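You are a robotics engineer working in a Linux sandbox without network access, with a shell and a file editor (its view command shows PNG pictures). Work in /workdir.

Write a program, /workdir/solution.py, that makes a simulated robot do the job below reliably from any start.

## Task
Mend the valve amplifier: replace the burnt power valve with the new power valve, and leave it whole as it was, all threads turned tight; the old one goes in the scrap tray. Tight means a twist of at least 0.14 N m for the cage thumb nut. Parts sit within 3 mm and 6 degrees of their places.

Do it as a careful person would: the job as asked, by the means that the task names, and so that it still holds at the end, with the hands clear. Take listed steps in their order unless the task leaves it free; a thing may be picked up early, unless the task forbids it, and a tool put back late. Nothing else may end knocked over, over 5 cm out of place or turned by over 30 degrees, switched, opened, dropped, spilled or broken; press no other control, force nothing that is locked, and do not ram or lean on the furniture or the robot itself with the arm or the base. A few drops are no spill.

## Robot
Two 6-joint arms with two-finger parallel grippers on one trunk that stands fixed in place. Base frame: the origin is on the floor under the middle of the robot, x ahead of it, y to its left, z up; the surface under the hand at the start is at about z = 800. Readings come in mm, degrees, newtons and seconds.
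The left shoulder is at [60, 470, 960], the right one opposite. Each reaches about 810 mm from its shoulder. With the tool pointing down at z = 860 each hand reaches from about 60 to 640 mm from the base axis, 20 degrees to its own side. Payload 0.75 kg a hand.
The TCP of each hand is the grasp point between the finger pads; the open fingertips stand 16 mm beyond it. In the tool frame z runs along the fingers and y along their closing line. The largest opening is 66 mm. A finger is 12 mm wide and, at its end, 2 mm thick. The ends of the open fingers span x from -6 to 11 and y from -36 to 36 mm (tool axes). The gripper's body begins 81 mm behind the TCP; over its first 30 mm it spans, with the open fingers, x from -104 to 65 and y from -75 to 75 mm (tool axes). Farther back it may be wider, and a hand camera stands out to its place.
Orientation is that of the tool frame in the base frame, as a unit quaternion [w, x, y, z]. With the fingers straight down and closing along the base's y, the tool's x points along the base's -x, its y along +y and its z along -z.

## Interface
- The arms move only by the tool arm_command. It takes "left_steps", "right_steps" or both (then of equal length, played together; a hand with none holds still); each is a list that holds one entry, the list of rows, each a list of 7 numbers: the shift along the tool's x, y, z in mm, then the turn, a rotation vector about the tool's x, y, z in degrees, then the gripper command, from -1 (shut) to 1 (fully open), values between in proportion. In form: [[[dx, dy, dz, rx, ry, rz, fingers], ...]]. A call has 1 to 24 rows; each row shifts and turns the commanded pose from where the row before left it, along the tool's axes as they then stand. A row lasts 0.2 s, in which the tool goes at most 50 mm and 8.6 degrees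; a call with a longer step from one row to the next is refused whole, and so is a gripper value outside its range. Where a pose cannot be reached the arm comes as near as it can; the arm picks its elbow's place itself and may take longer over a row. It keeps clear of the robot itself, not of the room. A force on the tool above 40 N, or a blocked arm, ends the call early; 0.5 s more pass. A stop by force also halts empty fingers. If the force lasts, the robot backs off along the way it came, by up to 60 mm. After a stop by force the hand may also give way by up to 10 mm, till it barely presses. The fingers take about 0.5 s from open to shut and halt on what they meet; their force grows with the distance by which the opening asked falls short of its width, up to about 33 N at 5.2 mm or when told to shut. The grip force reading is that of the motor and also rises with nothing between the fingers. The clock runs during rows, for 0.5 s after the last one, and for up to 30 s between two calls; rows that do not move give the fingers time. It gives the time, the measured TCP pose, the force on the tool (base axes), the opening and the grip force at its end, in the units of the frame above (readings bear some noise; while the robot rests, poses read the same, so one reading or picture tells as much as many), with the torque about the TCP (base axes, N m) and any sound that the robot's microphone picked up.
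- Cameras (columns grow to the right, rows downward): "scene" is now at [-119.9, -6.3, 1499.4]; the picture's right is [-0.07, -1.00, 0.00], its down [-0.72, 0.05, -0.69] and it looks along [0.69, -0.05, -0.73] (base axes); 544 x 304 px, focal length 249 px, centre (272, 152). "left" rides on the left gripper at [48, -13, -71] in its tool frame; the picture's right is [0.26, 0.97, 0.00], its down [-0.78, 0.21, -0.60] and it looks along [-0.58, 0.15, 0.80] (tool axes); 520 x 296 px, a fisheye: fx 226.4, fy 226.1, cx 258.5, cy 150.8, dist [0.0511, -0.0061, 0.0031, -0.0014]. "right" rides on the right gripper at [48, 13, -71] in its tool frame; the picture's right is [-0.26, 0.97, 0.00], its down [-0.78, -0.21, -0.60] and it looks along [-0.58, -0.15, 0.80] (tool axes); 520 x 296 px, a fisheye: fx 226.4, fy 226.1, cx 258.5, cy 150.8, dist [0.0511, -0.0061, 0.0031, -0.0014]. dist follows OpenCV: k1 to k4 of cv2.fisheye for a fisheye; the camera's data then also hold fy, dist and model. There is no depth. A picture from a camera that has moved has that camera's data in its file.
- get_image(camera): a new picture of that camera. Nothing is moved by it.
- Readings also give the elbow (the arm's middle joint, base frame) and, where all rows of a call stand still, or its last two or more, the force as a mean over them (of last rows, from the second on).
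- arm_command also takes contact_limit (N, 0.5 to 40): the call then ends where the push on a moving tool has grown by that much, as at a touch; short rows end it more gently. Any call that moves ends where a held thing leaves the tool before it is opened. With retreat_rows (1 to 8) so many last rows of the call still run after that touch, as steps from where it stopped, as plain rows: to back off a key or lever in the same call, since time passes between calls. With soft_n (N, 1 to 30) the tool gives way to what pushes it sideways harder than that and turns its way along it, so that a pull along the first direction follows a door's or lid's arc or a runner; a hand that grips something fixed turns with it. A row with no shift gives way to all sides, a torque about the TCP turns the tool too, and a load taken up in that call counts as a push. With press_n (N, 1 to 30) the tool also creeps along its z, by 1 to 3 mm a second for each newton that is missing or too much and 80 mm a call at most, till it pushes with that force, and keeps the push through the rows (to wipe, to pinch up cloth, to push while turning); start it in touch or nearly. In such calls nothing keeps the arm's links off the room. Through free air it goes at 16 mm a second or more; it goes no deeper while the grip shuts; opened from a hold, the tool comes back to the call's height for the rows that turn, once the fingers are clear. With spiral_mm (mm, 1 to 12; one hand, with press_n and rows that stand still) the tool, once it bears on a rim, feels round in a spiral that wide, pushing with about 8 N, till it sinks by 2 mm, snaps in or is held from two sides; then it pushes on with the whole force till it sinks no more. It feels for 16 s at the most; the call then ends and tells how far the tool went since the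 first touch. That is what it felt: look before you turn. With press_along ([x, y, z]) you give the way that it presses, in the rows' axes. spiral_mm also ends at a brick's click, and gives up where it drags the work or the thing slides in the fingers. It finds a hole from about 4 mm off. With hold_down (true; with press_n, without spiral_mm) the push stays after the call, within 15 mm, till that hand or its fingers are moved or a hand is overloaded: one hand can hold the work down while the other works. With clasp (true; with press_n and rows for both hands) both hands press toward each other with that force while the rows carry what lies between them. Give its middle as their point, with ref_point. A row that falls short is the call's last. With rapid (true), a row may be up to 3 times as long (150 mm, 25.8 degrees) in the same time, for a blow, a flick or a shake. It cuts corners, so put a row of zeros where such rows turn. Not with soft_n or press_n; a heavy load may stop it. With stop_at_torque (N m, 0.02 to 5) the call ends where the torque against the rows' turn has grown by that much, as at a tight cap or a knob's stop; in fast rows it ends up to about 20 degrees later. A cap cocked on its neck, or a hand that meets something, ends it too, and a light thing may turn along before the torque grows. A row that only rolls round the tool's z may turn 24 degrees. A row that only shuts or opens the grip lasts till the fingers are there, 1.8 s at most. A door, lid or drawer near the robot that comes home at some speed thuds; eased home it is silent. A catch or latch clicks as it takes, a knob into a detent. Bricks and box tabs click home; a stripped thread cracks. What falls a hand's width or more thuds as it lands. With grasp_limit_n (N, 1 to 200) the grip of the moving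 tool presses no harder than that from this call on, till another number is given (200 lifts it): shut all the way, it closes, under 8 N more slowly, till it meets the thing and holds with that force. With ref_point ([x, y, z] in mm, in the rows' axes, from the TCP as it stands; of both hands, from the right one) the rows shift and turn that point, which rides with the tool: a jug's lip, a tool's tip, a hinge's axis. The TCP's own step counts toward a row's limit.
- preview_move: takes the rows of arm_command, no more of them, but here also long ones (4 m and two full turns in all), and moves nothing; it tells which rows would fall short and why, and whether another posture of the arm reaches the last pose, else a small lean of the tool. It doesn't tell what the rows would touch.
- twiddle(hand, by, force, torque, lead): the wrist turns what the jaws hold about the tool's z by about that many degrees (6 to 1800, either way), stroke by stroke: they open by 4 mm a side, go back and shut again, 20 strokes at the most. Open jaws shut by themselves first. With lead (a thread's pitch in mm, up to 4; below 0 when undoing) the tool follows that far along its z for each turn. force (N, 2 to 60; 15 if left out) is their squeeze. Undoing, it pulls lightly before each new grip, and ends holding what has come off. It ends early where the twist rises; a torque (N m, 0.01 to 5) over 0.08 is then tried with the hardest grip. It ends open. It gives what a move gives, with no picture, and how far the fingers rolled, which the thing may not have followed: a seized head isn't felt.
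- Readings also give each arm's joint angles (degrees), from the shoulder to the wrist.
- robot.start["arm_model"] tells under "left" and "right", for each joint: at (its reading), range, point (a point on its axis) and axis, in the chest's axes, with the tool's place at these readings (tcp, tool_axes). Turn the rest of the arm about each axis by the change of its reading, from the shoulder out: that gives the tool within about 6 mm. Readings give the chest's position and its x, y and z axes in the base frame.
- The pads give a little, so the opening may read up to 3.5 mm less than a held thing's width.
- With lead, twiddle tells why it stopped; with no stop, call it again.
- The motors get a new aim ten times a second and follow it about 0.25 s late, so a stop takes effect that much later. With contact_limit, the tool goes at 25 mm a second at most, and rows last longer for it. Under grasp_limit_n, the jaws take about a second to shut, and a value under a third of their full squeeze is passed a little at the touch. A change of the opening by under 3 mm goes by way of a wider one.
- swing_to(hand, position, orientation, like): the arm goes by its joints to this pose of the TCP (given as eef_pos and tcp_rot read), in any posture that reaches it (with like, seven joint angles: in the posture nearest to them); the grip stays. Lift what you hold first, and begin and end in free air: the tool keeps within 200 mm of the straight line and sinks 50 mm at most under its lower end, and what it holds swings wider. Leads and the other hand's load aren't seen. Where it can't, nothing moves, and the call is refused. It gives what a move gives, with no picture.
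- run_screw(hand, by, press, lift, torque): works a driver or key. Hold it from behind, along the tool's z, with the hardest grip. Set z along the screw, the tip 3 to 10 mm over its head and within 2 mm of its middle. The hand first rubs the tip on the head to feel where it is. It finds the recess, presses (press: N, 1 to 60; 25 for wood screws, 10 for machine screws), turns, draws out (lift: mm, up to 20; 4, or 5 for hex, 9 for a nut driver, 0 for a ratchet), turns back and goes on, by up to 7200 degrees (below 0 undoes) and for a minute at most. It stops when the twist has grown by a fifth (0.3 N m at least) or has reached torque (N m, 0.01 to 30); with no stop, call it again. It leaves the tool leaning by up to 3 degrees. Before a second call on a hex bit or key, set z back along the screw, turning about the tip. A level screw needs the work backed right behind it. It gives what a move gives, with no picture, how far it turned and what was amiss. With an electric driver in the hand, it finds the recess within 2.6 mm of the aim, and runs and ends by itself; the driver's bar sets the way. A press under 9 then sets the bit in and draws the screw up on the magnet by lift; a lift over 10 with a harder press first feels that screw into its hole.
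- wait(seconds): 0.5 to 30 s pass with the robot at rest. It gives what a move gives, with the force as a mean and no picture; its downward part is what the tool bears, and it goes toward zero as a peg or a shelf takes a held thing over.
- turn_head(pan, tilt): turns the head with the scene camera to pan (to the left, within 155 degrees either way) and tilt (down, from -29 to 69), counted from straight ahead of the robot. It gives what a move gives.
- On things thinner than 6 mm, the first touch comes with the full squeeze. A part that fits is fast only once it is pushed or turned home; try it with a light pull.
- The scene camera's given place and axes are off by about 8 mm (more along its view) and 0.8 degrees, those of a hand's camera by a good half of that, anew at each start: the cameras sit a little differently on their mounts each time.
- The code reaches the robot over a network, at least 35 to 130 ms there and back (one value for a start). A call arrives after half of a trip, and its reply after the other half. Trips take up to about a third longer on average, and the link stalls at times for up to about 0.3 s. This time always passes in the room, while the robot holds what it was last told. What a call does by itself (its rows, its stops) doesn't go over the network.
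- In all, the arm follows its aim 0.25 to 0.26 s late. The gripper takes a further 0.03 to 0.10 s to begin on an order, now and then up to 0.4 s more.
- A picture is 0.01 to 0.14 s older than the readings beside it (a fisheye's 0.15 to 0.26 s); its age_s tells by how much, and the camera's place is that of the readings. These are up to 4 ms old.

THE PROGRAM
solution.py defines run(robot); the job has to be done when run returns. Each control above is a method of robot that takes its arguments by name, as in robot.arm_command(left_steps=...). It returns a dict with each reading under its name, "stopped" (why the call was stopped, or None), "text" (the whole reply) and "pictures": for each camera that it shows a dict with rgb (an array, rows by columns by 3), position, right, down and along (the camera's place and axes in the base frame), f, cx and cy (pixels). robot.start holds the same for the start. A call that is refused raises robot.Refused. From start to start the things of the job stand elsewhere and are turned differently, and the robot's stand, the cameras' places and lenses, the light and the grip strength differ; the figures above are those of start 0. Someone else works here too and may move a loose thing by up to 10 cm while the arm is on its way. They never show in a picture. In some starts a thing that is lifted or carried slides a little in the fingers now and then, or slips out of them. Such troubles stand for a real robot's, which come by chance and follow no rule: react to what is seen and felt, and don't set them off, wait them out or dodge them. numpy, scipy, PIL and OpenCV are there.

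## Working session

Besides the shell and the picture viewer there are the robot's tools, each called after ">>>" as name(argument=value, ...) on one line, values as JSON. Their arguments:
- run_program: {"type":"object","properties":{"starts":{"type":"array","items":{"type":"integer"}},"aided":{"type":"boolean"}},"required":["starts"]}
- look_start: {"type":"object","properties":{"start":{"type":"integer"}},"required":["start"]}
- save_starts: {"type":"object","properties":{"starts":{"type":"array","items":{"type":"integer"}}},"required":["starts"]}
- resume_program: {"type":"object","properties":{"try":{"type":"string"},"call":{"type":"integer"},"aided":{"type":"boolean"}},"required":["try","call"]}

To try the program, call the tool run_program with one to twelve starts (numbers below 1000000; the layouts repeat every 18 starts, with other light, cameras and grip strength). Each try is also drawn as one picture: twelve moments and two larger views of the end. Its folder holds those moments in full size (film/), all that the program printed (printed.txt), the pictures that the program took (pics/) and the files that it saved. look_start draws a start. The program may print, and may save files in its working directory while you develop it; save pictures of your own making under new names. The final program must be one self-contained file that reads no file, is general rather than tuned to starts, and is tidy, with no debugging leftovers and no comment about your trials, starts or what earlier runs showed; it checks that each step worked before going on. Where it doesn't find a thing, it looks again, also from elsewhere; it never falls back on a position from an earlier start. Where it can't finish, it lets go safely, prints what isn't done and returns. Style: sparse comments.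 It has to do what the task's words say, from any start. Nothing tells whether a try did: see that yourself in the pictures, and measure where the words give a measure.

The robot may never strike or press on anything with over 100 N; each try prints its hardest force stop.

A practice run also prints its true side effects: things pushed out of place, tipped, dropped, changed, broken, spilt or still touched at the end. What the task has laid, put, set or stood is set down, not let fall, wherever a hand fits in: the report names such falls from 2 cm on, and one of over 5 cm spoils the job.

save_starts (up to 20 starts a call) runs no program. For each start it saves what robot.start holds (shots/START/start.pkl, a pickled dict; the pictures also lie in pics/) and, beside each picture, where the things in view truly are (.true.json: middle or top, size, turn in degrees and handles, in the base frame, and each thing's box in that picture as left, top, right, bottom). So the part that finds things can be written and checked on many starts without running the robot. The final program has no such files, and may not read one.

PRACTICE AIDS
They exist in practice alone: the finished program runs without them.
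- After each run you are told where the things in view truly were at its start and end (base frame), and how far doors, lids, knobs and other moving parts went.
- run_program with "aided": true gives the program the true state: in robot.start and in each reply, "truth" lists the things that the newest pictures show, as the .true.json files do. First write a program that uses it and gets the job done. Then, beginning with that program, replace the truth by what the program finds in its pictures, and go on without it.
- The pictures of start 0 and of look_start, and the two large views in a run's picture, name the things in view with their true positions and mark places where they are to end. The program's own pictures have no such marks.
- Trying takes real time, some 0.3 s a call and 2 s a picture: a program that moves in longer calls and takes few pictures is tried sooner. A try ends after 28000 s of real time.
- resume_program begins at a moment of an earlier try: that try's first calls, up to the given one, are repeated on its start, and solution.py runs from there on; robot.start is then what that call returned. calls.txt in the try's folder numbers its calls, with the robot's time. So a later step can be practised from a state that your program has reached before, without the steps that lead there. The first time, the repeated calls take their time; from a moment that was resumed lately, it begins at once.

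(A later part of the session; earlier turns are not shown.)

```bash
cd /workdir && cat src/d_things.py src/e_arm.py
```

```text
# Sizes in mm. The bench's frame has its origin on the floor under the cage, and its y along the row of valves.
BENCH, BOARD, DECK, FOOT, SEAT = 800.0, 808.3, 852.7, 856.7, 855.5
STUDS, SOCKETS = (-88.0, 88.0), (-27.0, 27.0)
TIP, PAD = 16.4, 3.3
RISE = 0.06
SEARCH = [(x, y, BOARD) for x, y in ((-10, -220), (160, -180), (-90, -60), (-80, 90), (0, 200), (170, 0), (170, 160), (30, -380))]
OFFSETS = [(0, 0), (0, 0), (1.7, 0), (-1.7, 0), (0, 1.5), (0, -1.5), (3.4, 0), (-3.4, 0), (2, 2), (-2, -2), (2, -2), (-2, 2)]

GROUND = [box((-105, 115), (-270, 270), (BENCH, BOARD), "wood", weight=0),
          box((-130, 500), (-700, 700), (BENCH - 20, BENCH), weight=0)]
MAT = box((-70.3, 105.3), (-125.2, 125.2), (BOARD, BOARD + 0.5), "blue")
HOLDER = box((38, 82), (-182, -138), (BOARD, 825), "wood", weight=0)
# The leaflet, the punch, and the odds and ends behind the board.
KEEP_OUT = [box(x, y, (BENCH, top)) for x, y, top in (
    ((-95, 105), (288, 620), 1068), ((135, 325), (-378, -282), 806), ((150, 262), (-377, -283), 841), ((110, 320), (-350, -310), 892),
    ((130, 380), (258, 460), 816), ((149, 241), (106, 194), 832), ((159, 231), (-27, 47), 815), ((163, 187), (-141, -69), 813),
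    ((233, 257), (-117, -93), 851), ((250, 500), (-55, 250), 880), ((165, 350), (-507, -425), 842))]
# The robot's own platform and the arms' bases, in the base frame.
BODY = [box((-300, 184), (-620, 620), (700, 843))] + [drum(r, (800, z), None, 60, y, n=8) for r, z in ((115, 915), (75, 1000)) for y in (-470, 470)]
CHASSIS = [box((-45.9, 86), (-104.7, 104.7), (812.7, DECK), "cream", 2.7), box((-46.7, -45.7), (-99.9, 99.9), (814.7, 848), "dark"),
           box((46, 82.2), (3.9, 52.2), (DECK, 898.9), "dark", 6.8), box((46, 82.2), (-52.2, -3.9), (DECK, 898.9), "dark", 6.8)]
FITTINGS = [drum(17, (850, SEAT + 11.3), "cream", 0, y, n=12) for y in SOCKETS] + [drum(2, (850, 862), None, 0, y, n=4) for y in STUDS]


def fingers(opening):
    solids = []
    for s in (-1, 1):
        def side(points):
            return (np.array(points, float) + (0, opening / 2, 0)) * (1, s, 1)
        blade = [(x, y, TIP) for x in (-1.6, 8.2) for y in (0, 1.6)] + [(x, y, -53.1) for x in (-26.4, 22.7) for y in (6.8, 29.7)]
        knuckle = np.vstack([ring(9.7, y, 17.6, -49.8, 32) for y in (6.8, 25.5)])[:, [0, 2, 1]]
        slide = [(x, y, z) for x, z in ((25.3, -80), (25.3, -53), (-24, -44), (-24, -80)) for y in (5.8, 27.5)]
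        solids += [Solid(side(blade), "dark"), Solid(side(knuckle), "dark", weight=0.5), Solid(side(slide), "dark", weight=0)]
    return solids


JAWS = shell(fingers(20)[::3] + fingers(20)[2::3], 8)
# The right hand's rail, body, motor, wrist and camera; the left hand is its mirror image.
PALM = shell([box((-19, 24), (-76, 76), (-96, -71)), box((-40, 14), (-20, 20), (-132, -84)), box((-104, -40), (-26, 26), (-135, -88)),
              drum(42, (-200, -131), n=8), Solid([(x, y, z) for x, z in ((24, -86), (50, -92), (66, -81), (55, -67), (24, -76)) for y in (0, 25)], None)], 12)

# solids: what shows, the most telling first. hulls: the room that it takes. rests: how it can lie on a flat surface.
# turns: the turns about its z that leave it the same. grips: poses of the tool on it, each with a cost.
# width, opening and force: of the fingers that take it. rise: how far it must go up to come free.
Shape = namedtuple("Shape", "solids hulls rests turns grips width opening force rise", defaults=[[], 0, 0, 0, 0])


def grip_at(z, lean, roll=0, depth=0):
    """The tool leaning over a thing's axis, with the camera lowered for a positive lean."""
    return pose(EZ * z, rot(EZ, roll) @ rot(EY, -lean) @ DOWN) @ pose((-PAD, 0, -depth))


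def frames():
    bars = []
    for z, s in itertools.product(((0, 6), (88.1, 93.9)), (-1, 1)):
        bars += [box(sorted((s * 26, s * 23)), (-52, 52), z, "dark"), box((-26, 26), sorted((s * 52, s * 49)), z, "dark")]
    return bars


AMPLIFIER = Shape(CHASSIS, CHASSIS + FITTINGS, [pose(EZ * -BOARD)], [0])
FEET = [box((-11, 11), y, (0, 3.9), "dark") for y in ((-100, -51), (51, 100))]
CAGE = Shape(frames() + FEET, [box((-25.8, 25.8), (-51.8, 51.8), (0, 93.9), "shade")] + FEET, [pose()], [0],
             [(grip_at(84, lean, roll), abs(lean + 8) / 30) for lean in (-30, -15, 0, 15, 30) for roll in (-90, 90)], 51.1, 66, 200, 95)
NUT = Shape([drum(10.7, (4.1, 14.2), "brass")], [drum(11, (0, 14.2), "brass", n=12)], [pose()], range(0, 360, 15),
            [(pose(EZ * 21.6, DOWN), 0)], 20.6, 33, 200, 25)
VALVE = Shape([drum(14.8, (11.6, 29.4), "red"), drum(3.4, (0.5, 11.6), "dark", n=12), drum(11.3, (34.5, 35), "grey", weight=0.5),
               drum(7, (35, 62), "steel", weight=0.2, n=12), dome(12.6, (62, 79.5), "grey", 0.2)],
              [drum(15, (11, 30), n=12), drum(13.4, (30, 79), n=8), drum(3.6, (0, 11), n=6)],
              [pose(), pose((0, 0, 14.3), rot(EY, 92)) @ pose((0, 0, -39.5))], np.arange(0, 360, 7.5),
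              [(grip_at(z, lean, depth=depth), abs(lean - 45) / 60 + abs(z - 50) / 25 + (depth - 6) / 12)
               for z in (42, 50, 60) for depth in (6, 11) for lean in range(-140, 141, 10)], 25.9, 35, 20, 35)
BURNT = VALVE._replace(solids=[drum(14.8, (11.6, 29.4), "maroon"), VALVE.solids[1], drum(12.8, (29.4, 65.7), "smoke", weight=0.3),
                               dome(13.6, (65.7, 80.2), "grey", 0.5)])
# Grips by the very fingertips, which will do to shift a valve but not to fit it.
NIPS = [(grip_at(z, lean, depth=depth), depth / 8) for z in (42, 50, 60) for depth in (15, 18) for lean in range(-140, 141, 5)]
TRAY = Shape([box((-60, 60), (-45, 45), (0, 25), "red", 3)],
             [box((-60, 60), (-45, 45), (0, 4), "red")] + [box(x, (-45, 45), (0, 25), "red") for x in ((-60, -55), (55, 60))] +
             [box((-60, 60), y, (0, 25), "red") for y in ((-45, -40), (40, 45))], [pose()], [0, 180])
WHOLE = [MAT] + CHASSIS + placed(CAGE.hulls, pose(EZ * DECK)) + [s.at(pose((0, y, FOOT))) for y in STUDS for s in NUT.solids]


def find_board(view):
    """Where the board with the whole amplifier stands before the robot, or None."""
    moves, trials = lattice((50, 50, 0, 0, 0, 10), (10, 10, 1, 1, 1, 5)), []
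    for x, y, yaw in itertools.product(range(300, 601, 100), range(-300, 301, 100), (-25, 0, 25)):
        T = pose((x, y, 0), rot(EZ, yaw))
        move, score = best_move(view, placed(WHOLE, T), [], moves, T[:3, 3], 2.0, 5.0)
        trials.append((score, move @ T))
    found = [fit([(view, [])], WHOLE, T, apply(T, EZ * DECK), spread((8, 8, 1), (0.3, 0.3, 5)), (4, 3, 2.5))
             for _, T in sorted(trials, key=lambda trial: -trial[0])[:5]]
    best = max(found, key=lambda f: f.count)
    return best.T if best.count > 30 and best.share > 0.45 else None


def patches(view, key, others):
    """The area and the middle of each patch of a solid's colour that no known solid accounts for."""
    mask = (likeness(view.tone - view.cast, *np.float32(COLOURS[key.colour])) > 0.5).astype(np.uint8)
    pixels = np.argwhere(mask)[:, ::-1]
    rays = view.rays(pixels)
    for solid in others:
        if solid.colour == key.colour:
            mask[tuple(pixels[np.isfinite(solid.hit(view.T[:3, 3], rays))].T[::-1])] = 0
    _, _, stats, middles = cv2.connectedComponentsWithStats(mask)
    return zip(stats[1:, 4], middles[1:])


def sightings(view, shape, others, level):
    """Where the shape may rest in a view, starting from the patches of its main colour."""
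    key, eye = shape.solids[0], view.T[:3, 3]
    centre, size = key.points.mean(0), np.ptp(key.points, axis=0).max() + 2 * key.radius
    for area, pixel in patches(view, key, others):
        trials = []
        for rest in shape.rests:
            rest = pose(-apply(rest, centre) * (1, 1, 0)) @ rest
            height = apply(rest, centre)[2]
            point = next(p for z in (DECK, BOARD, BENCH) if level(p := view.on_plane(pixel, z + height)) >= z)
            grain = np.linalg.norm(point - eye) / view.f[0]
            if not 0.06 < area * (grain / size) ** 2 < 1.6 or area < 12 or grain > 4.5 or not -140 < point[0] < 330:
                continue
            upright = len(shape.turns) > 2 and abs(rest[2, 2]) > 0.99
            step = max(2 * grain, size / 20)
            moves = lattice((0.3 * size, 0.3 * size, 0, 0, 0, 0 if upright else 7), (step, step, 1, 1, 1, 7))
            for yaw in [0] if upright else range(0, 180 if shape is TRAY else 360, 20):
                T = pose(point - EZ * height, rot(EZ, yaw)) @ rest
                move, score = best_move(view, placed(shape.solids, T), others, moves, point, 2.5, max(3, size / grain / 12))
                trials.append((score, move @ T))
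        for score, T in sorted(trials, key=lambda trial: -trial[0])[:4]:
            if score > 0.15:
                yield refine([(view, others)], shape, T).T


def cage_sightings(view, others, level):
    """Where the cage may stand near the middle of a view. Its thin bars are first merged into one dark block."""
    middle, block, trials = view.on_plane(view.c, DECK), copy.copy(view), []
    gap = int(16 * view.f[0] / np.linalg.norm(middle - view.T[:3, 3])) + 1
    block.tone = tones(cv2.morphologyEx(view.smooth, cv2.MORPH_OPEN, np.ones((gap, gap))))
    coarse = lattice((25, 25, 0, 0, 0, 0), (5,) * 6)
    for x, y, yaw in itertools.product(range(-100, 101, 50), range(-100, 101, 50), range(0, 180, 12)):
        point = middle + (x, y, 0)
        T = pose((*point[:2], level(point)), rot(EZ, yaw))
        move, score = best_move(block, placed(CAGE.hulls, T), others, coarse, point, 4.0)
        trials.append((score, move @ T))
    for _, T in sorted(trials, key=lambda trial: -trial[0])[:5]:
        T, fine = raised(T, level(T[:3, 3]) - T[2, 3]), lattice((8, 50, 0, 0, 0, 8), (2,) * 6, T[:3, :3])
        yield refine([(view, others)], CAGE, best_move(view, placed(CAGE.solids, T), others, fine, T[:3, 3], 1.5)[0] @ T, 2).T


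def match(view, shape, T, others):
    """How well a view shows a shape at T, from 0 to 1. The cage has no faces to show, only edges."""
    if shape is not CAGE:
        return resemblance(view, placed(shape.solids, T), others)
    found = fit([(view, others)], shape.solids, T, T[:3, 3], spread(0.03, 0.01), (2.5,))
    return found.share * min(found.count / 100, 1)


def refine(scenes, shape, T, mm=4.0, height=3.0):
    """Fits a resting thing. Only a lying one can be out of level."""
    if abs(T[2, 2]) < 0.7:
        prior = spread((mm, mm, height), (1.6 * height, 1.6 * height, 2 * mm))
        axis = np.r_[0, 0, 0, T[:3, 2]]
        flat = np.eye(6) - 0.99 * np.outer(axis, axis)
        prior = flat @ prior @ flat
    else:
        prior = spread((mm, mm, 0.1), (0.03, 0.03, 0.03 if len(shape.turns) > 2 else 1.5 * mm))
    return fit(scenes, shape.solids, T, apply(T, shape.solids[0].points.mean(0)), prior, (6, 4, 3, 2.5))


class Trouble(Exception):
    """Something went wrong that is worth another try."""


class Lost(Exception):
    """The job can't be finished."""


def quaternion(R):
    return [float(v) for v in np.roll(Rotation.from_matrix(R).as_quat(), 1)]


def apart(A, B):
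    return np.linalg.norm(A[:3, 3] - B[:3, 3]), angle(A[:3, :3].T @ B[:3, :3])


class Arm:
    """Moves one hand in the bench's frame, once it has learnt from its camera where the hand truly is."""

    # The doubt about what has to be learnt: the joints' zeros, the arm's stand and the camera's mount.
    DOUBT = block_diag(np.diag(np.square([1, 0.5, 0.5, 3.5, 2, 3])), spread((15, 15, 3), (0.2, 0.2, 2)), spread(5, 0.5))

    def __init__(self, robot, side):
        self.robot, self.side = robot, side
        self.kin = Kinematics(robot.start["arm_model"][side], np.array(robot.start["chest position"]))
        self.heard = ""
        self.read(robot.start)
        self.nominal_mount = inv(self.kin.forward(self.q)) @ View(robot.start["pictures"][side]).T
        self.nominal_stand = np.eye(4)
        self.errors, self.cov = np.zeros(18), self.DOUBT
        self.sag = np.array([0, 0.2, 0.2, 0, 0, 0])
        self.command, self.jaws = self.kin.forward(self.q), 1.0
        self.home = self.kin.inverse(pose((215, np.sign(self.kin.shoulder[1]) * 370, 1120), DOWN))

    def read(self, reply):
        get = lambda name: np.array(reply[f"{self.side}_{name}"])
        T = pose(get("eef_pos"), Rotation.from_quat(np.roll(get("tcp_rot"), -1)).as_matrix())
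        # The pose and the joint angles are both rounded; together they tell more than either.
        q, weights = get("joint angles")[[0, 1, 3, 4, 5, 6]], np.repeat([1 / 0.3, 1 / np.radians(0.06)], 3)
        J, F = self.kin.jacobian(q) * np.radians(0.03) * weights[:, None], self.kin.forward(q)
        self.q = q + 0.03 * np.linalg.solve(J.T @ J + np.eye(6), J.T @ (weights * move_about(T @ inv(F), F[:3, 3])))
        self.force, self.torque, self.opening = get("wrist_force"), get("torque"), float(get("opening"))
        self.reply, self.heard = reply, self.heard + str(reply.get("heard") or "")

    def stand(self, errors):
        return twist(errors[6:12], EZ * DECK) @ self.nominal_stand

    def mount(self, errors):
        return twist(errors[12:], self.nominal_mount[:3, 3]) @ self.nominal_mount

    def place(self, q, errors=None):
        errors = self.errors if errors is None else errors
        return self.stand(errors) @ self.kin.forward(q + errors[:6])

    @property
    def tool(self):
        return self.place(self.q)

    @property
    def out(self):
        return np.abs(self.q - self.home)[:3].max() > 5

    def joints(self, T, near=None):
        zero = self.errors[:6]
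        q = self.kin.inverse(inv(self.stand(self.errors)) @ T, None if near is None else near + zero)
        return None if q is None else q - zero

    def aim(self, point, distance, R):
        """The pose of the tool, turned by R, whose camera has the point straight ahead."""
        return pose(point - R @ (self.nominal_mount[:3, 3] + distance * self.nominal_mount[:3, 2]), R)

    def swing(self, q):
        """Goes by the joints, after which the commanded pose is known exactly."""
        T = self.kin.forward(q)
        self.read(self.robot.swing_to(hand=self.side, position=T[:3, 3].tolist(), orientation=quaternion(T[:3, :3]),
                                      like=np.insert(q, 2, 0.0).tolist()))
        self.command = T

    def settle(self):
        self.read(self.robot.wait(seconds=0.5))
        if self.command is None:
            self.swing(self.q - self.sag)

    def send(self, commands, jaws=None, **options):
        """Plays commanded poses as rows."""
        rows, at = [], self.command
        for T, grip in zip(commands, jaws or [self.jaws] * len(commands)):
            mm, degrees = apart(at, T)
            roll = mm < 1e-3 and at[:3, 2] @ T[:3, 2] > 1 - 1e-10
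            count = max(1, int(np.ceil(max(mm / 48, degrees / (23 if roll else 8.3)))))
            for P in [blend(at, T, (i + 1) / count) for i in range(count)]:
                D = inv(at) @ P
                rows.append((np.r_[D[:3, 3], np.degrees(log(D[:3, :3])), grip].round(4).tolist(), P))
                at = P
        for k in range(0, len(rows), 24):
            part = rows[k:k + 24]
            self.read(self.robot.arm_command(**{self.side + "_steps": [[row for row, _ in part]]}, **options))
            self.command, self.jaws = part[-1][1], part[-1][0][6]
            if self.reply["stopped"] or "out of reach" in self.reply["text"]:
                self.command = None
                raise Trouble(f"the {self.side} hand was stopped: {self.reply['stopped'] or 'out of reach'}")

    def follow(self, path, free=True):
        """Follows joint angles. A joint rests at its command plus its sag, less its friction, which grows with the load."""
        friction = (0.16, 0.3, 0.27, 0.11, 0.15, 0.14) + np.abs(self.sag) * (0, 0.55, 0.3, 0, 0, 0)
        way, last, commands = np.zeros(6), self.q, []
        for q in path:
            way, last = np.clip(way + (q - last) / 0.06, -1, 1), q
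            commands.append(self.kin.forward(q - self.sag + way * friction))
        self.send(commands + commands[-1:] + ([commands[-1], self.kin.forward(last - self.sag)] if free else []))
        if free:
            self.sag = self.sag + (0.6 if len(path) > 1 else 0.4) * np.clip(self.q - last, -1.5, 1.5) * np.abs(way)

    def line(self, goal, step=25.0):
        start, q, path = self.tool, self.q, []
        mm, degrees = apart(start, goal)
        count = max(1, int(np.ceil(max(mm / step, degrees / 6))))
        for t in np.r_[0.3, 1:count, count - 0.3, count] / count if count > 1 else (0.3, 0.7, 1):
            q = self.joints(blend(start, goal, t), q)
            if self.kin.margin(q) < min(0, self.kin.margin(self.q) - 1):
                raise Trouble(f"the {self.side} arm can't reach there")
            path.append(q)
        return path

    def move(self, goal, step=25.0, within=None):
        """Goes straight through free air, and on request corrects until it is within so many mm to the sides."""
        self.follow(self.line(goal, step))
        for _ in range(10 if within else 0):
            if np.linalg.norm(self.force) > 13:
                raise Trouble(f"the {self.side} hand touches something")
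            if max(np.linalg.norm((self.tool - goal)[:3, 3] * (1, 1, 0.45)), apart(self.tool, goal)[1]) < within:
                break
            self.follow(self.line(goal)[-1:])

    def grip(self, opening, **options):
        self.send([self.command] * 2, [float(np.clip(opening / 33 - 1, -1, 1))] * 2, **options)

    def lean_on(self, goal, step=4.0):
        """Heads for a goal that may lie a little beyond a touch."""
        self.follow(self.line(goal, step), free=False)

    def picture(self):
        view = View(self.robot.get_image(camera=self.side)["pictures"][self.side])
        view.q, view.T, view.hand = self.q, self.tool @ self.mount(self.errors), placed(fingers(self.opening), self.tool)
        return view

    def learn(self, camera, view, solids, others, moves, least):
        """A Kalman update of the errors, where camera(errors) is the view's pose in the frame of the solids."""
        C = view.T = camera(self.errors)
        eye, J = C[:3, 3], np.zeros((6, 18))
        for i in range(18):
            J[:, i] = move_about(camera(self.errors + 1e-4 * np.eye(18)[i]) @ inv(C), eye) / 1e-4
        S = J @ self.cov @ J.T + spread(0.1, 0.03)
        start = best_move(view, solids, others, lattice(*moves, C[:3, :3]), eye, 3.5)[0] if moves else None
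        found = fit([(view, others)], solids, np.eye(4), eye, S, (8, 8, 5, 3, 2.5) if moves else (4, 3, 2.5), start)
        if found.count < least or found.share < 0.55:
            return False
        K = self.cov @ J.T @ np.linalg.inv(S)
        self.errors = self.errors - K @ move_about(found.T, eye)
        self.cov = self.cov - K @ (S - found.cov) @ K.T
        return True

    def learn_fingers(self, view):
        """The open fingers show where the camera sits on the hand."""
        return self.learn(self.mount, view, fingers(self.opening), [], ((10.5, 10.5, 15, 0, 0, 0), (1.5, 1.5, 3, 1, 1, 1)), 80)

    def learn_amplifier(self, view, degrees=0):
        camera = lambda errors: self.place(view.q, errors) @ self.mount(errors)
        moves = degrees and ((0, 0, 0, degrees, degrees, 0.7 * degrees), (1, 1, 1, 0.9, 0.9, 2))
        return self.learn(camera, view, WHOLE, GROUND + placed(fingers(self.opening), self.place(view.q)), moves, 120)
```

```bash
cd /workdir && cat src/f_bench.py
```

```text
class Thing:
    """A loose thing. It stands at T or rides in an arm's hand at held. If it is astray, T is where it was last."""

    def __init__(self, name, shape, T=None):
        self.name, self.shape, self.T = name, shape, T
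        self.shell = shell(shape.hulls, 8)
        self.centre = shape.hulls[0].points.mean(0)
        self.arm, self.held, self.astray = None, None, T is None
        self.home, self.scenes, self.tried = T, [], []


class Obstacles:
    def __init__(self, solids):
        self.planes = np.vstack([s.planes - (0, 0, 0, s.radius) for s in solids]).astype(np.float32)
        self.starts = np.cumsum([0] + [len(s.planes) for s in solids[:-1]])

    def distance(self, points):
        heights = self.planes[:, :3] @ points.T.astype(np.float32) + self.planes[:, 3:]
        return np.maximum.reduceat(heights, self.starts).min(0)

    def room(self, arm, q, opening, load=None, extra=0.0):
        """The least gap round the hand, its load and the forearm, as a share of the gap that is needed there."""
        T, joints, _ = arm.kin.frames(q + arm.errors[:6])
        hand = np.vstack([PALM * (1, np.sign(arm.nominal_mount[1, 3]), 1), JAWS + np.outer(np.sign(JAWS[:, 1]), EY) * (opening / 2 - 10)])
        needed = 1.2 + 0.045 * (TIP - hand[:, 2])
        if load is not None:
            hand, needed = np.vstack([hand, load]), np.r_[needed, np.full(len(load), 3.0)]
        points, needed = np.vstack([apply(T, hand), np.linspace(joints[2], joints[3], 8)]), np.r_[needed, np.full(8, 60)]
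        to_room = self.distance(apply(arm.stand(arm.errors), points)) / (needed + extra)
        return min(to_room.min(), (OWN_BODY.distance(points[:len(hand)]) / (8 + extra / 2)).min())


OWN_BODY = Obstacles(BODY)


class Bench:
    """What stands where, and how the hands get about among it. One hand is out at a time."""

    def __init__(self, robot):
        self.robot = robot
        self.arms = [Arm(robot, side) for side in SIDES]
        self.board = Thing("board", Shape(GROUND, GROUND + [MAT, HOLDER], [], []), pose())
        self.amp = Thing("amplifier", AMPLIFIER, pose())
        self.things = [self.board, self.amp]

    def hulls(self, *but):
        return [s for t in self.things if t.T is not None and t not in but for s in placed(t.shape.hulls, t.T)]

    def obstacles(self, *but):
        return Obstacles(KEEP_OUT + self.hulls(*but))

    def scenery(self, view, but=None):
        known = [(t, t.arm.tool @ t.held if t.arm else t.T) for t in self.things if not t.astray and t is not but]
        return view.hand + [s for t, T in known for s in placed(t.shape.hulls, T)]

    def level(self, point):
        """The height of the surface under a point."""
        x, y, _ = apply(inv(self.amp.T), point)
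        if abs(x - 20) < 66 and abs(y) < 104.5:
            return DECK
        return BOARD if abs(point[0] - 5) < 110 and abs(point[1]) < 270 else BENCH

    def shift(self, thing, T):
        """Notes a thing's new pose. What stands on the amplifier goes with it."""
        if thing is self.amp:
            for other in self.things:
                if other.T is not None and other.T[2, 3] > DECK - 5:
                    other.T = T @ inv(thing.T) @ other.T
        thing.T, thing.astray = T, False

    def load(self, arm):
        return next((apply(t.held, t.shell) for t in self.things if t.arm is arm), None)

    def route(self, arm, q):
        """A way by the joints, with the shoulder lifted on the way by as much as it takes."""
        obstacles, load = self.obstacles(), self.load(arm)
        room = lambda joints, extra=0: obstacles.room(arm, joints, arm.opening, load, extra)
        least = min(1.0, room(arm.q) - 0.1, room(q) - 0.1)
        t, ways = (1 - np.cos(np.linspace(0, np.pi, 45)[:, None])) / 2, []
        for lift in (0, 3, 6, 10, 14, 19, 25, 32, 40):
            path = arm.q + (3 - 2 * t) * t * t * (q - arm.q) - lift * np.sqrt(np.abs(np.sin(np.pi * t))) * np.eye(6)[1]
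            poses = [arm.kin.forward(p) for p in path]
            along = np.r_[0, np.cumsum([np.hypot(*np.multiply(apart(A, B), (1, 4.5))) for A, B in zip(poses, poses[1:])])]
            extra = np.minimum(0.2 * np.minimum(along, along[-1] - along), 20)
            if path[:, 1].min() > arm.kin.low[1] + 2:
                ways.append((min(map(room, path, extra)), path, along))
                if ways[-1][0] >= least:
                    break
        gap, path, along = max(ways, key=lambda way: way[0])
        if gap < least - 0.45:
            raise Trouble(f"there is no free way for the {arm.side} hand")
        count = int(along[-1] / 33) + 2
        marks = np.r_[0.3, 1:count, count - 0.3, count] / count * along[-1]
        return np.array([np.interp(marks, along, column) for column in path.T]).T

    def park(self, arm):
        if arm.out:
            arm.follow(self.route(arm, arm.home))

    def bring(self, arm, T, opening=None):
        for other in self.arms:
            if other is not arm:
                self.park(other)
        if opening and abs(opening - arm.opening) > 1.5:
            arm.grip(opening)
        arm.follow(self.route(arm, arm.joints(T)))

    def clear_of(self, arm, T, off=backed):
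        """The nearest pose off T where the hand is clear of everything. A load always goes straight up."""
        obstacles, load, best = self.obstacles(), self.load(arm), T
        for mm in range(10, 160, 5):
            P = off(T, mm) if load is None else raised(T, mm)
            q = arm.joints(P)
            if arm.kin.margin(q) < 0:
                break
            best = P
            if min(obstacles.room(arm, q, opening, load, 9) for opening in (0, arm.opening)) >= 1:
                break
        return best

    def withdraw(self, arm, off=backed):
        arm.move(self.clear_of(arm, arm.tool, off), 10)

    def look(self, arm):
        """A picture, in which the amplifier is followed too, since it slides at a light push."""
        view, T = arm.picture(), self.amp.T
        others, pivot = self.scenery(view, self.amp) + placed(FITTINGS, T), apply(T, EZ * DECK)
        lever = np.eye(6)
        lever[:3, 3:] = np.cross(pivot - view.T[:3, 3], np.eye(3))
        shake = lever @ spread(0.3, 0.1) @ lever.T

        def follow(mm, degrees, spans, start=None):
            slide = spread((mm, mm, 0), (0, 0, degrees))
            found = fit([(view, others)], CHASSIS, T, pivot, slide + shake, spans, start)
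            return found._replace(T=twist(slide @ np.linalg.solve(slide + shake, move_about(found.T @ inv(T), pivot)), pivot) @ T)

        found = follow(0.4, 0.15, (4, 3, 2.5))
        if found.total > 50 and found.share < 0.6:
            start = best_move(view, placed(CHASSIS, T), others, lattice((15, 15, 0, 0, 0, 8), (1.5, 1.5, 1, 1, 1, 1)), pivot)[0] @ T
            wide = follow(6, 3, (5, 4, 3, 2.5), start)
            if wide.count > 40 and wide.share > max(0.6, found.share + 0.2):
                found = wide
        view.amp = found
        if found.count >= 25 and found.share >= 0.55:
            self.shift(self.amp, found.T)
        return view

    def vantage(self, point, distance, unlike=(), but=None):
        """Brings a camera to see a point from the handiest side that differs from the given directions."""
        obstacles, screens, options = self.obstacles(), self.obstacles(but), []
        for arm, yaw, tilt in itertools.product(self.arms, range(0, 360, 20), (-25, -10, 5, 20)):
            R = rot(EZ, yaw) @ rot(EY, -tilt) @ DOWN
            T, along = arm.aim(point, distance, R), R @ arm.nominal_mount[:3, 2]
            q = arm.joints(T)
            if arm.kin.margin(q) > 4 and obstacles.room(arm, q, 66, self.load(arm), 20) > 1:
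                hidden = screens.distance(point - np.outer(np.arange(25, distance, 10), along)).min() < 10
                alike = sum(max(along @ d - 0.75, 0) for d in unlike)
                busy = any(other.out for other in self.arms if other is not arm) + 9 * (self.load(arm) is not None)
                options.append((np.abs(q - arm.q).sum() / 300 + abs(tilt) / 40 + 4 * hidden + 12 * alike + busy, arm, T))
        if not options:
            if distance > 600:
                raise Trouble("no camera can get a view there")
            return self.vantage(point, distance + 40, unlike, but)
        _, arm, T = min(options, key=lambda option: option[0])
        self.bring(arm, T)
        if self.load(arm) is None and arm.opening < 60:
            arm.grip(66)
        return arm

    def peek(self, point, distance, unlike=(), but=None):
        return self.look(self.vantage(np.array(point, float), distance, unlike, but))

    def over_home(self, thing, T):
        """How high a thing would stand over its own place; None if it would be elsewhere."""
        if thing.home is not None:
            x, y, z = (inv(self.amp.T @ thing.home) @ T)[:3, 3]
            return z if np.hypot(x, y) < 5 and T[2, 2] > 0.9 else None

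    def candidates(self, thing, view):
        others, obstacles = self.scenery(view, thing), self.obstacles(thing, *(t for t in self.things if t.astray))
        if thing.shape is CAGE:
            poses = [T @ spin(180 * (T[:3, 0] @ thing.T[:3, 0] < 0)) for T in cage_sightings(view, others, self.level)]
        else:
            poses = sightings(view, thing.shape, others, self.level)
        cores = [hull.points.mean(0) for hull in thing.shape.hulls[:2]]
        depth = lambda T, points: -obstacles.distance(apply(T, points)).min()
        poses = [T for T in poses if depth(T, thing.shell) < 9 and depth(T, cores) < 0 and self.over_home(thing, T) is None]
        for rise in () if thing.home is None else (0, 5, 10):
            T = raised(self.amp.T @ thing.home, rise)
            poses.append(fit([(view, others)], thing.shape.solids, T, T[:3, 3], spread((1, 1, 3), 0.03), (6, 4, 3, 2.5)).T)
        found = [(match(view, thing.shape, T, others), T) for T in poses]
        return sorted((sighting for sighting in found if sighting[0] > 0.25), key=lambda sighting: -sighting[0])

    def confirm(self, thing, point):
        """Takes two close looks at a sighting, and keeps the pose that best suits both."""
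        distance, views, poses = 110 + np.ptp(thing.shell, axis=0).max() * 0.8, [], []
        for _ in range(2):
            views.append(self.peek(point, distance, [v.T[:3, 2] for v in views], thing))
            poses += [T for _, T in self.candidates(thing, views[-1]) if np.linalg.norm(apply(T, thing.centre) - point) < 40]
            if not poses:
                return False
            point = apply(poses[0], thing.centre)
        scenes = [(view, self.scenery(view, thing)) for view in views]

        def judge(T):
            T = refine(scenes, thing.shape, T, 3).T
            scores = [match(view, thing.shape, T, others) for view, others in scenes]
            return (max(scores) + np.mean(scores)) / 2, T

        score, T = max(map(judge, poses), key=lambda verdict: verdict[0])
        if score > 0.47:
            self.shift(thing, T)
            thing.scenes = scenes
        return score > 0.47

    def find(self, thing):
        """Searches outward from where the thing was last, and then again from other sides."""
        last = SEARCH[0] if thing.T is None else tuple(apply(thing.T, thing.centre))
        points, seen = sorted({last, *SEARCH}, key=lambda p: np.linalg.norm(np.subtract(p, last))), {}
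        for _ in range(3):
            rejected = []
            for point in points:
                view = self.peek(point, 280, seen.setdefault(point, []), thing)
                seen[point].append(view.T[:3, 2])
                for score, T in self.candidates(thing, view):
                    spot = apply(T, thing.centre)
                    if score > 0.33 and all(np.linalg.norm(spot - other) > 30 for other in rejected):
                        if self.confirm(thing, spot):
                            return
                        rejected.append(spot)
        raise Lost(f"the {thing.name} can't be found")

    def calibrate(self, arm):
        """Learns an arm's errors from views of the amplifier in postures as unlike as can be."""
        obstacles = Obstacles(KEEP_OUT + self.hulls() + [box((-130, 400), (-400, 400), (BENCH, 890))])
        poses = [arm.aim(np.array((15, 0, 870)), 260, rot(EZ, yaw) @ rot(EY, lean) @ rot(EZ, roll) @ DOWN)
                 for yaw in range(0, 360, 45) for lean in (10, 35, 60) for roll in range(0, 360, 30)]
        tried, views = [], []
        while len(views) < 10:
            if len(tried) > len(views) + 8:
                raise Lost(f"the {arm.side} camera doesn't recognise the amplifier")
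            doubt, options = 1 / (1 + len(views)), []
            for T in poses:
                q = arm.joints(T)
                steep = (T @ arm.nominal_mount)[2, 2] < -0.45 - 0.35 * doubt
                if steep and arm.kin.margin(q) > 6 and obstacles.room(arm, q, 66, None, 15 + 30 * doubt) > 1:
                    options.append((min([np.linalg.norm(q - other) for other in tried] + [200]) - np.linalg.norm(q - arm.q) / 4, T))
            self.bring(arm, max(options, key=lambda option: option[0])[1])
            tried.append(arm.q)
            view = arm.picture()
            if arm.learn_amplifier(view, 12 * doubt):
                views.append(view)
        arm.cov = arm.DOUBT
        arm.learn_fingers(views[0])
        for view in views:
            arm.learn_amplifier(view)
```

```bash
cd /workdir && cat src/g_hands.py
```

```text
class Hands(Bench):
    """Picks things up and puts them down. A goal is a pose on a base, with a cost."""

    def effort(self, arm, T, shape, obstacles, least, near=None, off=backed):
        """How awkward a pose of the tool is; infinite if it, or the way to it, is out of reach or blocked."""
        if T[2, 2] > 0.2:
            return np.inf
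        postures = []
        for P in (T, off(T, 20), off(T, 40), raised(T, shape.rise)):
            postures.append(arm.joints(P, postures[0] if postures else None))
            if arm.kin.margin(postures[-1]) < least:
                return np.inf
        rooms = []
        for q in postures:
            rooms.append(obstacles.room(arm, q, shape.opening))
            if rooms[-1] < least:
                return np.inf
        way = 0 if near is None else np.abs(postures[0] - near).max() / 500
        return 4 / min(map(arm.kin.margin, postures)) + 1 / min(rooms) + way

    def best_goal(self, thing, arm, grip, base, goals, obstacles, least, near):
        best = np.inf, None
        for T, cost in sorted(goals, key=lambda goal: goal[1]):
            if cost + 0.3 < best[0]:
                cost += self.effort(arm, base @ T @ grip, thing.shape, obstacles, least, near)
                if cost < best[0]:
                    best = cost, T
        return best

    def plan(self, thing, base, goals, grips):
        """The arm, the grip and the thing's turn that best suit both taking it and giving it to one of the goals."""
        shape, obstacles = thing.shape, self.obstacles(thing)
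        for least in (1.0, 0.45):
            best, lowest = None, np.inf
            for (grip, cost), arm in itertools.product(sorted(grips, key=lambda g: g[1]), self.arms):
                cost += 0.2 * (not arm.out)
                if cost + 0.8 > lowest:
                    continue
                takes = [thing.T @ spin(turn) @ grip for turn in shape.turns]
                costs = [cost + self.effort(arm, T, shape, obstacles, least) + sum(apart(T, other)[1] < 25 for other in thing.tried) for T in takes]
                take = takes[int(np.argmin(costs))]
                if min(costs) < lowest:
                    total = min(costs) + self.best_goal(thing, arm, grip, base.T, goals, obstacles, least, arm.joints(take))[0]
                    if total < lowest:
                        best, lowest = (arm, grip, take @ inv(grip), least), total
            if best:
                return best

    def check(self, thing, view, mm=3.0):
        """Follows a small move of a resting thing; after a larger one it is astray."""
        shape, others, centre = thing.shape, self.scenery(view, thing), apply(thing.T, thing.centre)
        scenes = thing.scenes[-2:] + [(view, others)]
        T = refine(scenes, shape, thing.T, mm if self.over_home(thing, thing.T) is None else 0.4, 0.4).T
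        found = fit(scenes[-1:], shape.solids, T, centre, spread(0.03, 0.01), (2.5,))
        round_about = len(shape.turns) > 2 and T[2, 2] > 0.7
        moves = lattice((18, 18, 0, 0, 0, 0 if round_about else 12), (1.5, 1.5, 1, 1, 1, 3))
        moved = refine(scenes[-1:], shape, best_move(view, placed(shape.solids, thing.T), others, moves, centre)[0] @ thing.T, 2, 0.4)
        self.found, self.slid = found, moved
        if moved.share > found.share + 0.15:
            found, scenes = moved, scenes[-1:]
        least = 0.2 if found.share > 0.36 and found.count >= 10 else 0.45
        if match(view, shape, found.T, others) < least or np.linalg.norm(apply(found.T, thing.centre) - centre) > 8:
            thing.astray = True
            raise Trouble(f"the {thing.name} is not where it was")
        thing.T, thing.scenes = found.T, scenes

    def check_held(self, thing):
        """Looks at how the thing sits between the fingers, and follows a clear slide of it."""
        arm = thing.arm
        view = self.look(arm)
        if abs(arm.opening - thing.shape.width) > 4:
            raise Trouble(f"the {thing.name} has slipped from the fingers")
        T, R, pads = arm.tool @ thing.held, arm.tool[:3, :3], apply(arm.tool, (PAD, 0, 8))
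        scenes, solids = [(view, self.scenery(view, thing))], thing.shape.solids
        found = fit(scenes, solids, T, pads, spread(0.2, (0.1, 0.3, 0.1), R), (3, 2.5))
        start = best_move(view, placed(solids, T), scenes[0][1], lattice((8, 0, 8, 0, 16, 0), (1, 1, 1, 1, 1, 1), R), pads)[0] @ T
        slid = fit(scenes, solids, T, pads, spread((3, 0.3, 3), (0.3, 5, 0.3), R), (5, 4, 3, 2.5), start)
        self.found, self.slid = found, slid
        if slid.share > max(0.4, found.share + 0.15):
            found = slid
        if found.share > 0.35:
            thing.held = inv(arm.tool) @ found.T
        return view

    def reach(self, thing, arm, grip, least):
        """Brings the open fingers round the thing, looking at it on the way."""
        planned = thing.T
        self.bring(arm, self.clear_of(arm, thing.T @ grip), thing.shape.opening)
        self.check(thing, self.look(arm))
        blocked = self.effort(arm, thing.T @ grip, thing.shape, self.obstacles(thing), least - 0.15) == np.inf
        if blocked or (np.array(apart(planned, thing.T)) > (5, 8)).any():
            raise Trouble(f"the {thing.name} has moved")
        thing.tried.append(thing.T @ grip)
        arm.move(self.clear_of(arm, thing.T @ grip), within=1.5)
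        arm.move(backed(thing.T @ grip, 6), 8, 1.2)
        self.check(thing, self.look(arm), 1.5)
        arm.move(thing.T @ grip, 8, 0.7)

    def close(self, thing, arm):
        arm.grip(0, grasp_limit_n=thing.shape.force)
        if abs(arm.opening - thing.shape.width) > 4:
            arm.grip(thing.shape.opening)
            raise Trouble(f"the fingers did not get a proper hold of the {thing.name}")
        thing.held = inv(arm.tool) @ thing.T
        thing.held[1, 3] -= apply(thing.held, EZ * (inv(thing.held)[2, 3]))[1]
        thing.T, thing.arm, thing.scenes, thing.tried = None, arm, [], []

    def pick(self, thing, plan):
        arm, grip, thing.T, least = plan
        self.reach(thing, arm, grip, least)
        self.close(thing, arm)
        start = arm.tool
        for height in (12, 18, 24, 30):
            arm.lean_on(raised(start, height), 3)
            if arm.tool[2, 3] > start[2, 3] + 3:
                return self.withdraw(arm)
        arm.lean_on(start)
        self.release(thing, start @ thing.held)
        raise Trouble(f"the {thing.name} does not come free")

    def roll(self, valve, way):
        """Rolls a lying valve a little way under a fingertip, if there is room for that."""
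        obstacles, options = self.obstacles(valve), []
        if obstacles.distance(apply(valve.T, valve.shell) + 12 * way + 3 * EZ).min() < -3:
            return False
        corners, top = np.vstack([s.points for s in fingers(VALVE.opening)]), apply(valve.T, EZ * 52) + EZ * VALVE.width / 2
        for arm, yaw, tilt, roll in itertools.product(self.arms, range(0, 360, 10), (0, 20, 35, 45, 55, 60), range(0, 360, 10)):
            R = rot(EZ, yaw) @ rot(EY, tilt) @ rot(EZ, roll) @ DOWN
            T = pose(top - min(corners @ R.T, key=lambda corner: corner[2]), R)
            cost = sum(self.effort(arm, pose(mm * way) @ T, VALVE, obstacles, 0.7, off=raised) for mm in (-7, 20))
            options.append((cost, arm, pose(-7 * way) @ T))
        cost, arm, T = min(options, key=lambda option: option[0])
        if cost == np.inf:
            return False
        self.bring(arm, self.clear_of(arm, T, raised), VALVE.opening)
        arm.move(raised(T, 5), 8, 0.8)
        valve.T, valve.astray = pose(12 * way) @ valve.T, True
        for mm, height in ((0, -5), (12, -5), (24, -5), (24, 15)):
            arm.lean_on(pose(mm * way + height * EZ) @ T, 2)
        self.withdraw(arm, raised)
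        self.find(valve)
        return True

    def release(self, thing, T):
        arm, thing.T, thing.arm = thing.arm, T, None
        arm.grip(thing.shape.opening)
        return arm

    def lower(self, thing, goal, height):
        """Lets the thing down till it bears; returns how high over the goal that was."""
        arm = thing.arm
        for h in np.arange(height - 4, -8, -2.0):
            arm.lean_on(raised(goal, h) @ inv(thing.held))
            left = (arm.tool @ thing.held)[2, 3] - goal[2, 3]
            if arm.force[2] > 5.5 and left > h + 0.5:
                break
        return left

    def height(self, thing, T):
        return apply(T, thing.shell)[:, 2].min() - self.level(T[:3, 3])

    def let_down(self, thing):
        """Sets a thing down on whatever is under it."""
        T = thing.arm.tool @ thing.held
        height = self.height(thing, T)
        return self.release(thing, raised(T, self.lower(thing, raised(T, -height), height) - height))

    def goes_in(self, thing, goal, entry):
        """Lowers a thing onto its studs or into its socket. A valve is home only once it has snapped."""
        arm = thing.arm
        arm.heard = ""
        left = self.lower(thing, goal, entry + 4)
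        if thing.shape is CAGE:
            return left < 2.5
        for depth in (5, 9, 13, 17):
            if left < 7 and "snap" not in arm.heard and arm.force[2] < 18:
                arm.lean_on(raised(goal, -depth) @ inv(thing.held))
        return "snap" in arm.heard

    def put(self, thing, base, goals, entry=0.0):
        """Sets the held thing down, or so many mm deep into its place; where it catches, tries a little to the side."""
        arm, obstacles = thing.arm, self.obstacles()
        self.check_held(thing)
        for lift in (0,) if entry else (0, 4, 8):
            goal = self.best_goal(thing, arm, inv(thing.held), pose(EZ * lift) @ base.T, goals, obstacles, 0.4, arm.q)[1]
            if goal is not None:
                break
        else:
            return None
        self.bring(arm, self.clear_of(arm, raised(base.T @ goal, lift) @ inv(thing.held)))
        view = self.check_held(thing)
        if base not in (self.board, self.amp):
            self.check(base, view)
        across = unit(arm.tool[:3, 1] * (1, 1, 0))
        for x, y in OFFSETS if entry else OFFSETS[:1]:
            aim = lambda height: pose(x * np.cross(across, EZ) + y * across + height * EZ) @ base.T @ goal
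            arm.move(aim(entry + lift + 6) @ inv(thing.held), 8, 1.0)
            self.check_held(thing)
            arm.move(aim(entry + lift + 4) @ inv(thing.held), 4, 0.5 if entry else 1.0)
            if self.goes_in(thing, aim(0), entry) if entry else self.lower(thing, aim(0), lift + 4) < lift + 9:
                return self.release(thing, base.T @ goal)
        raise Trouble(f"the {thing.name} does not go into its place")
```

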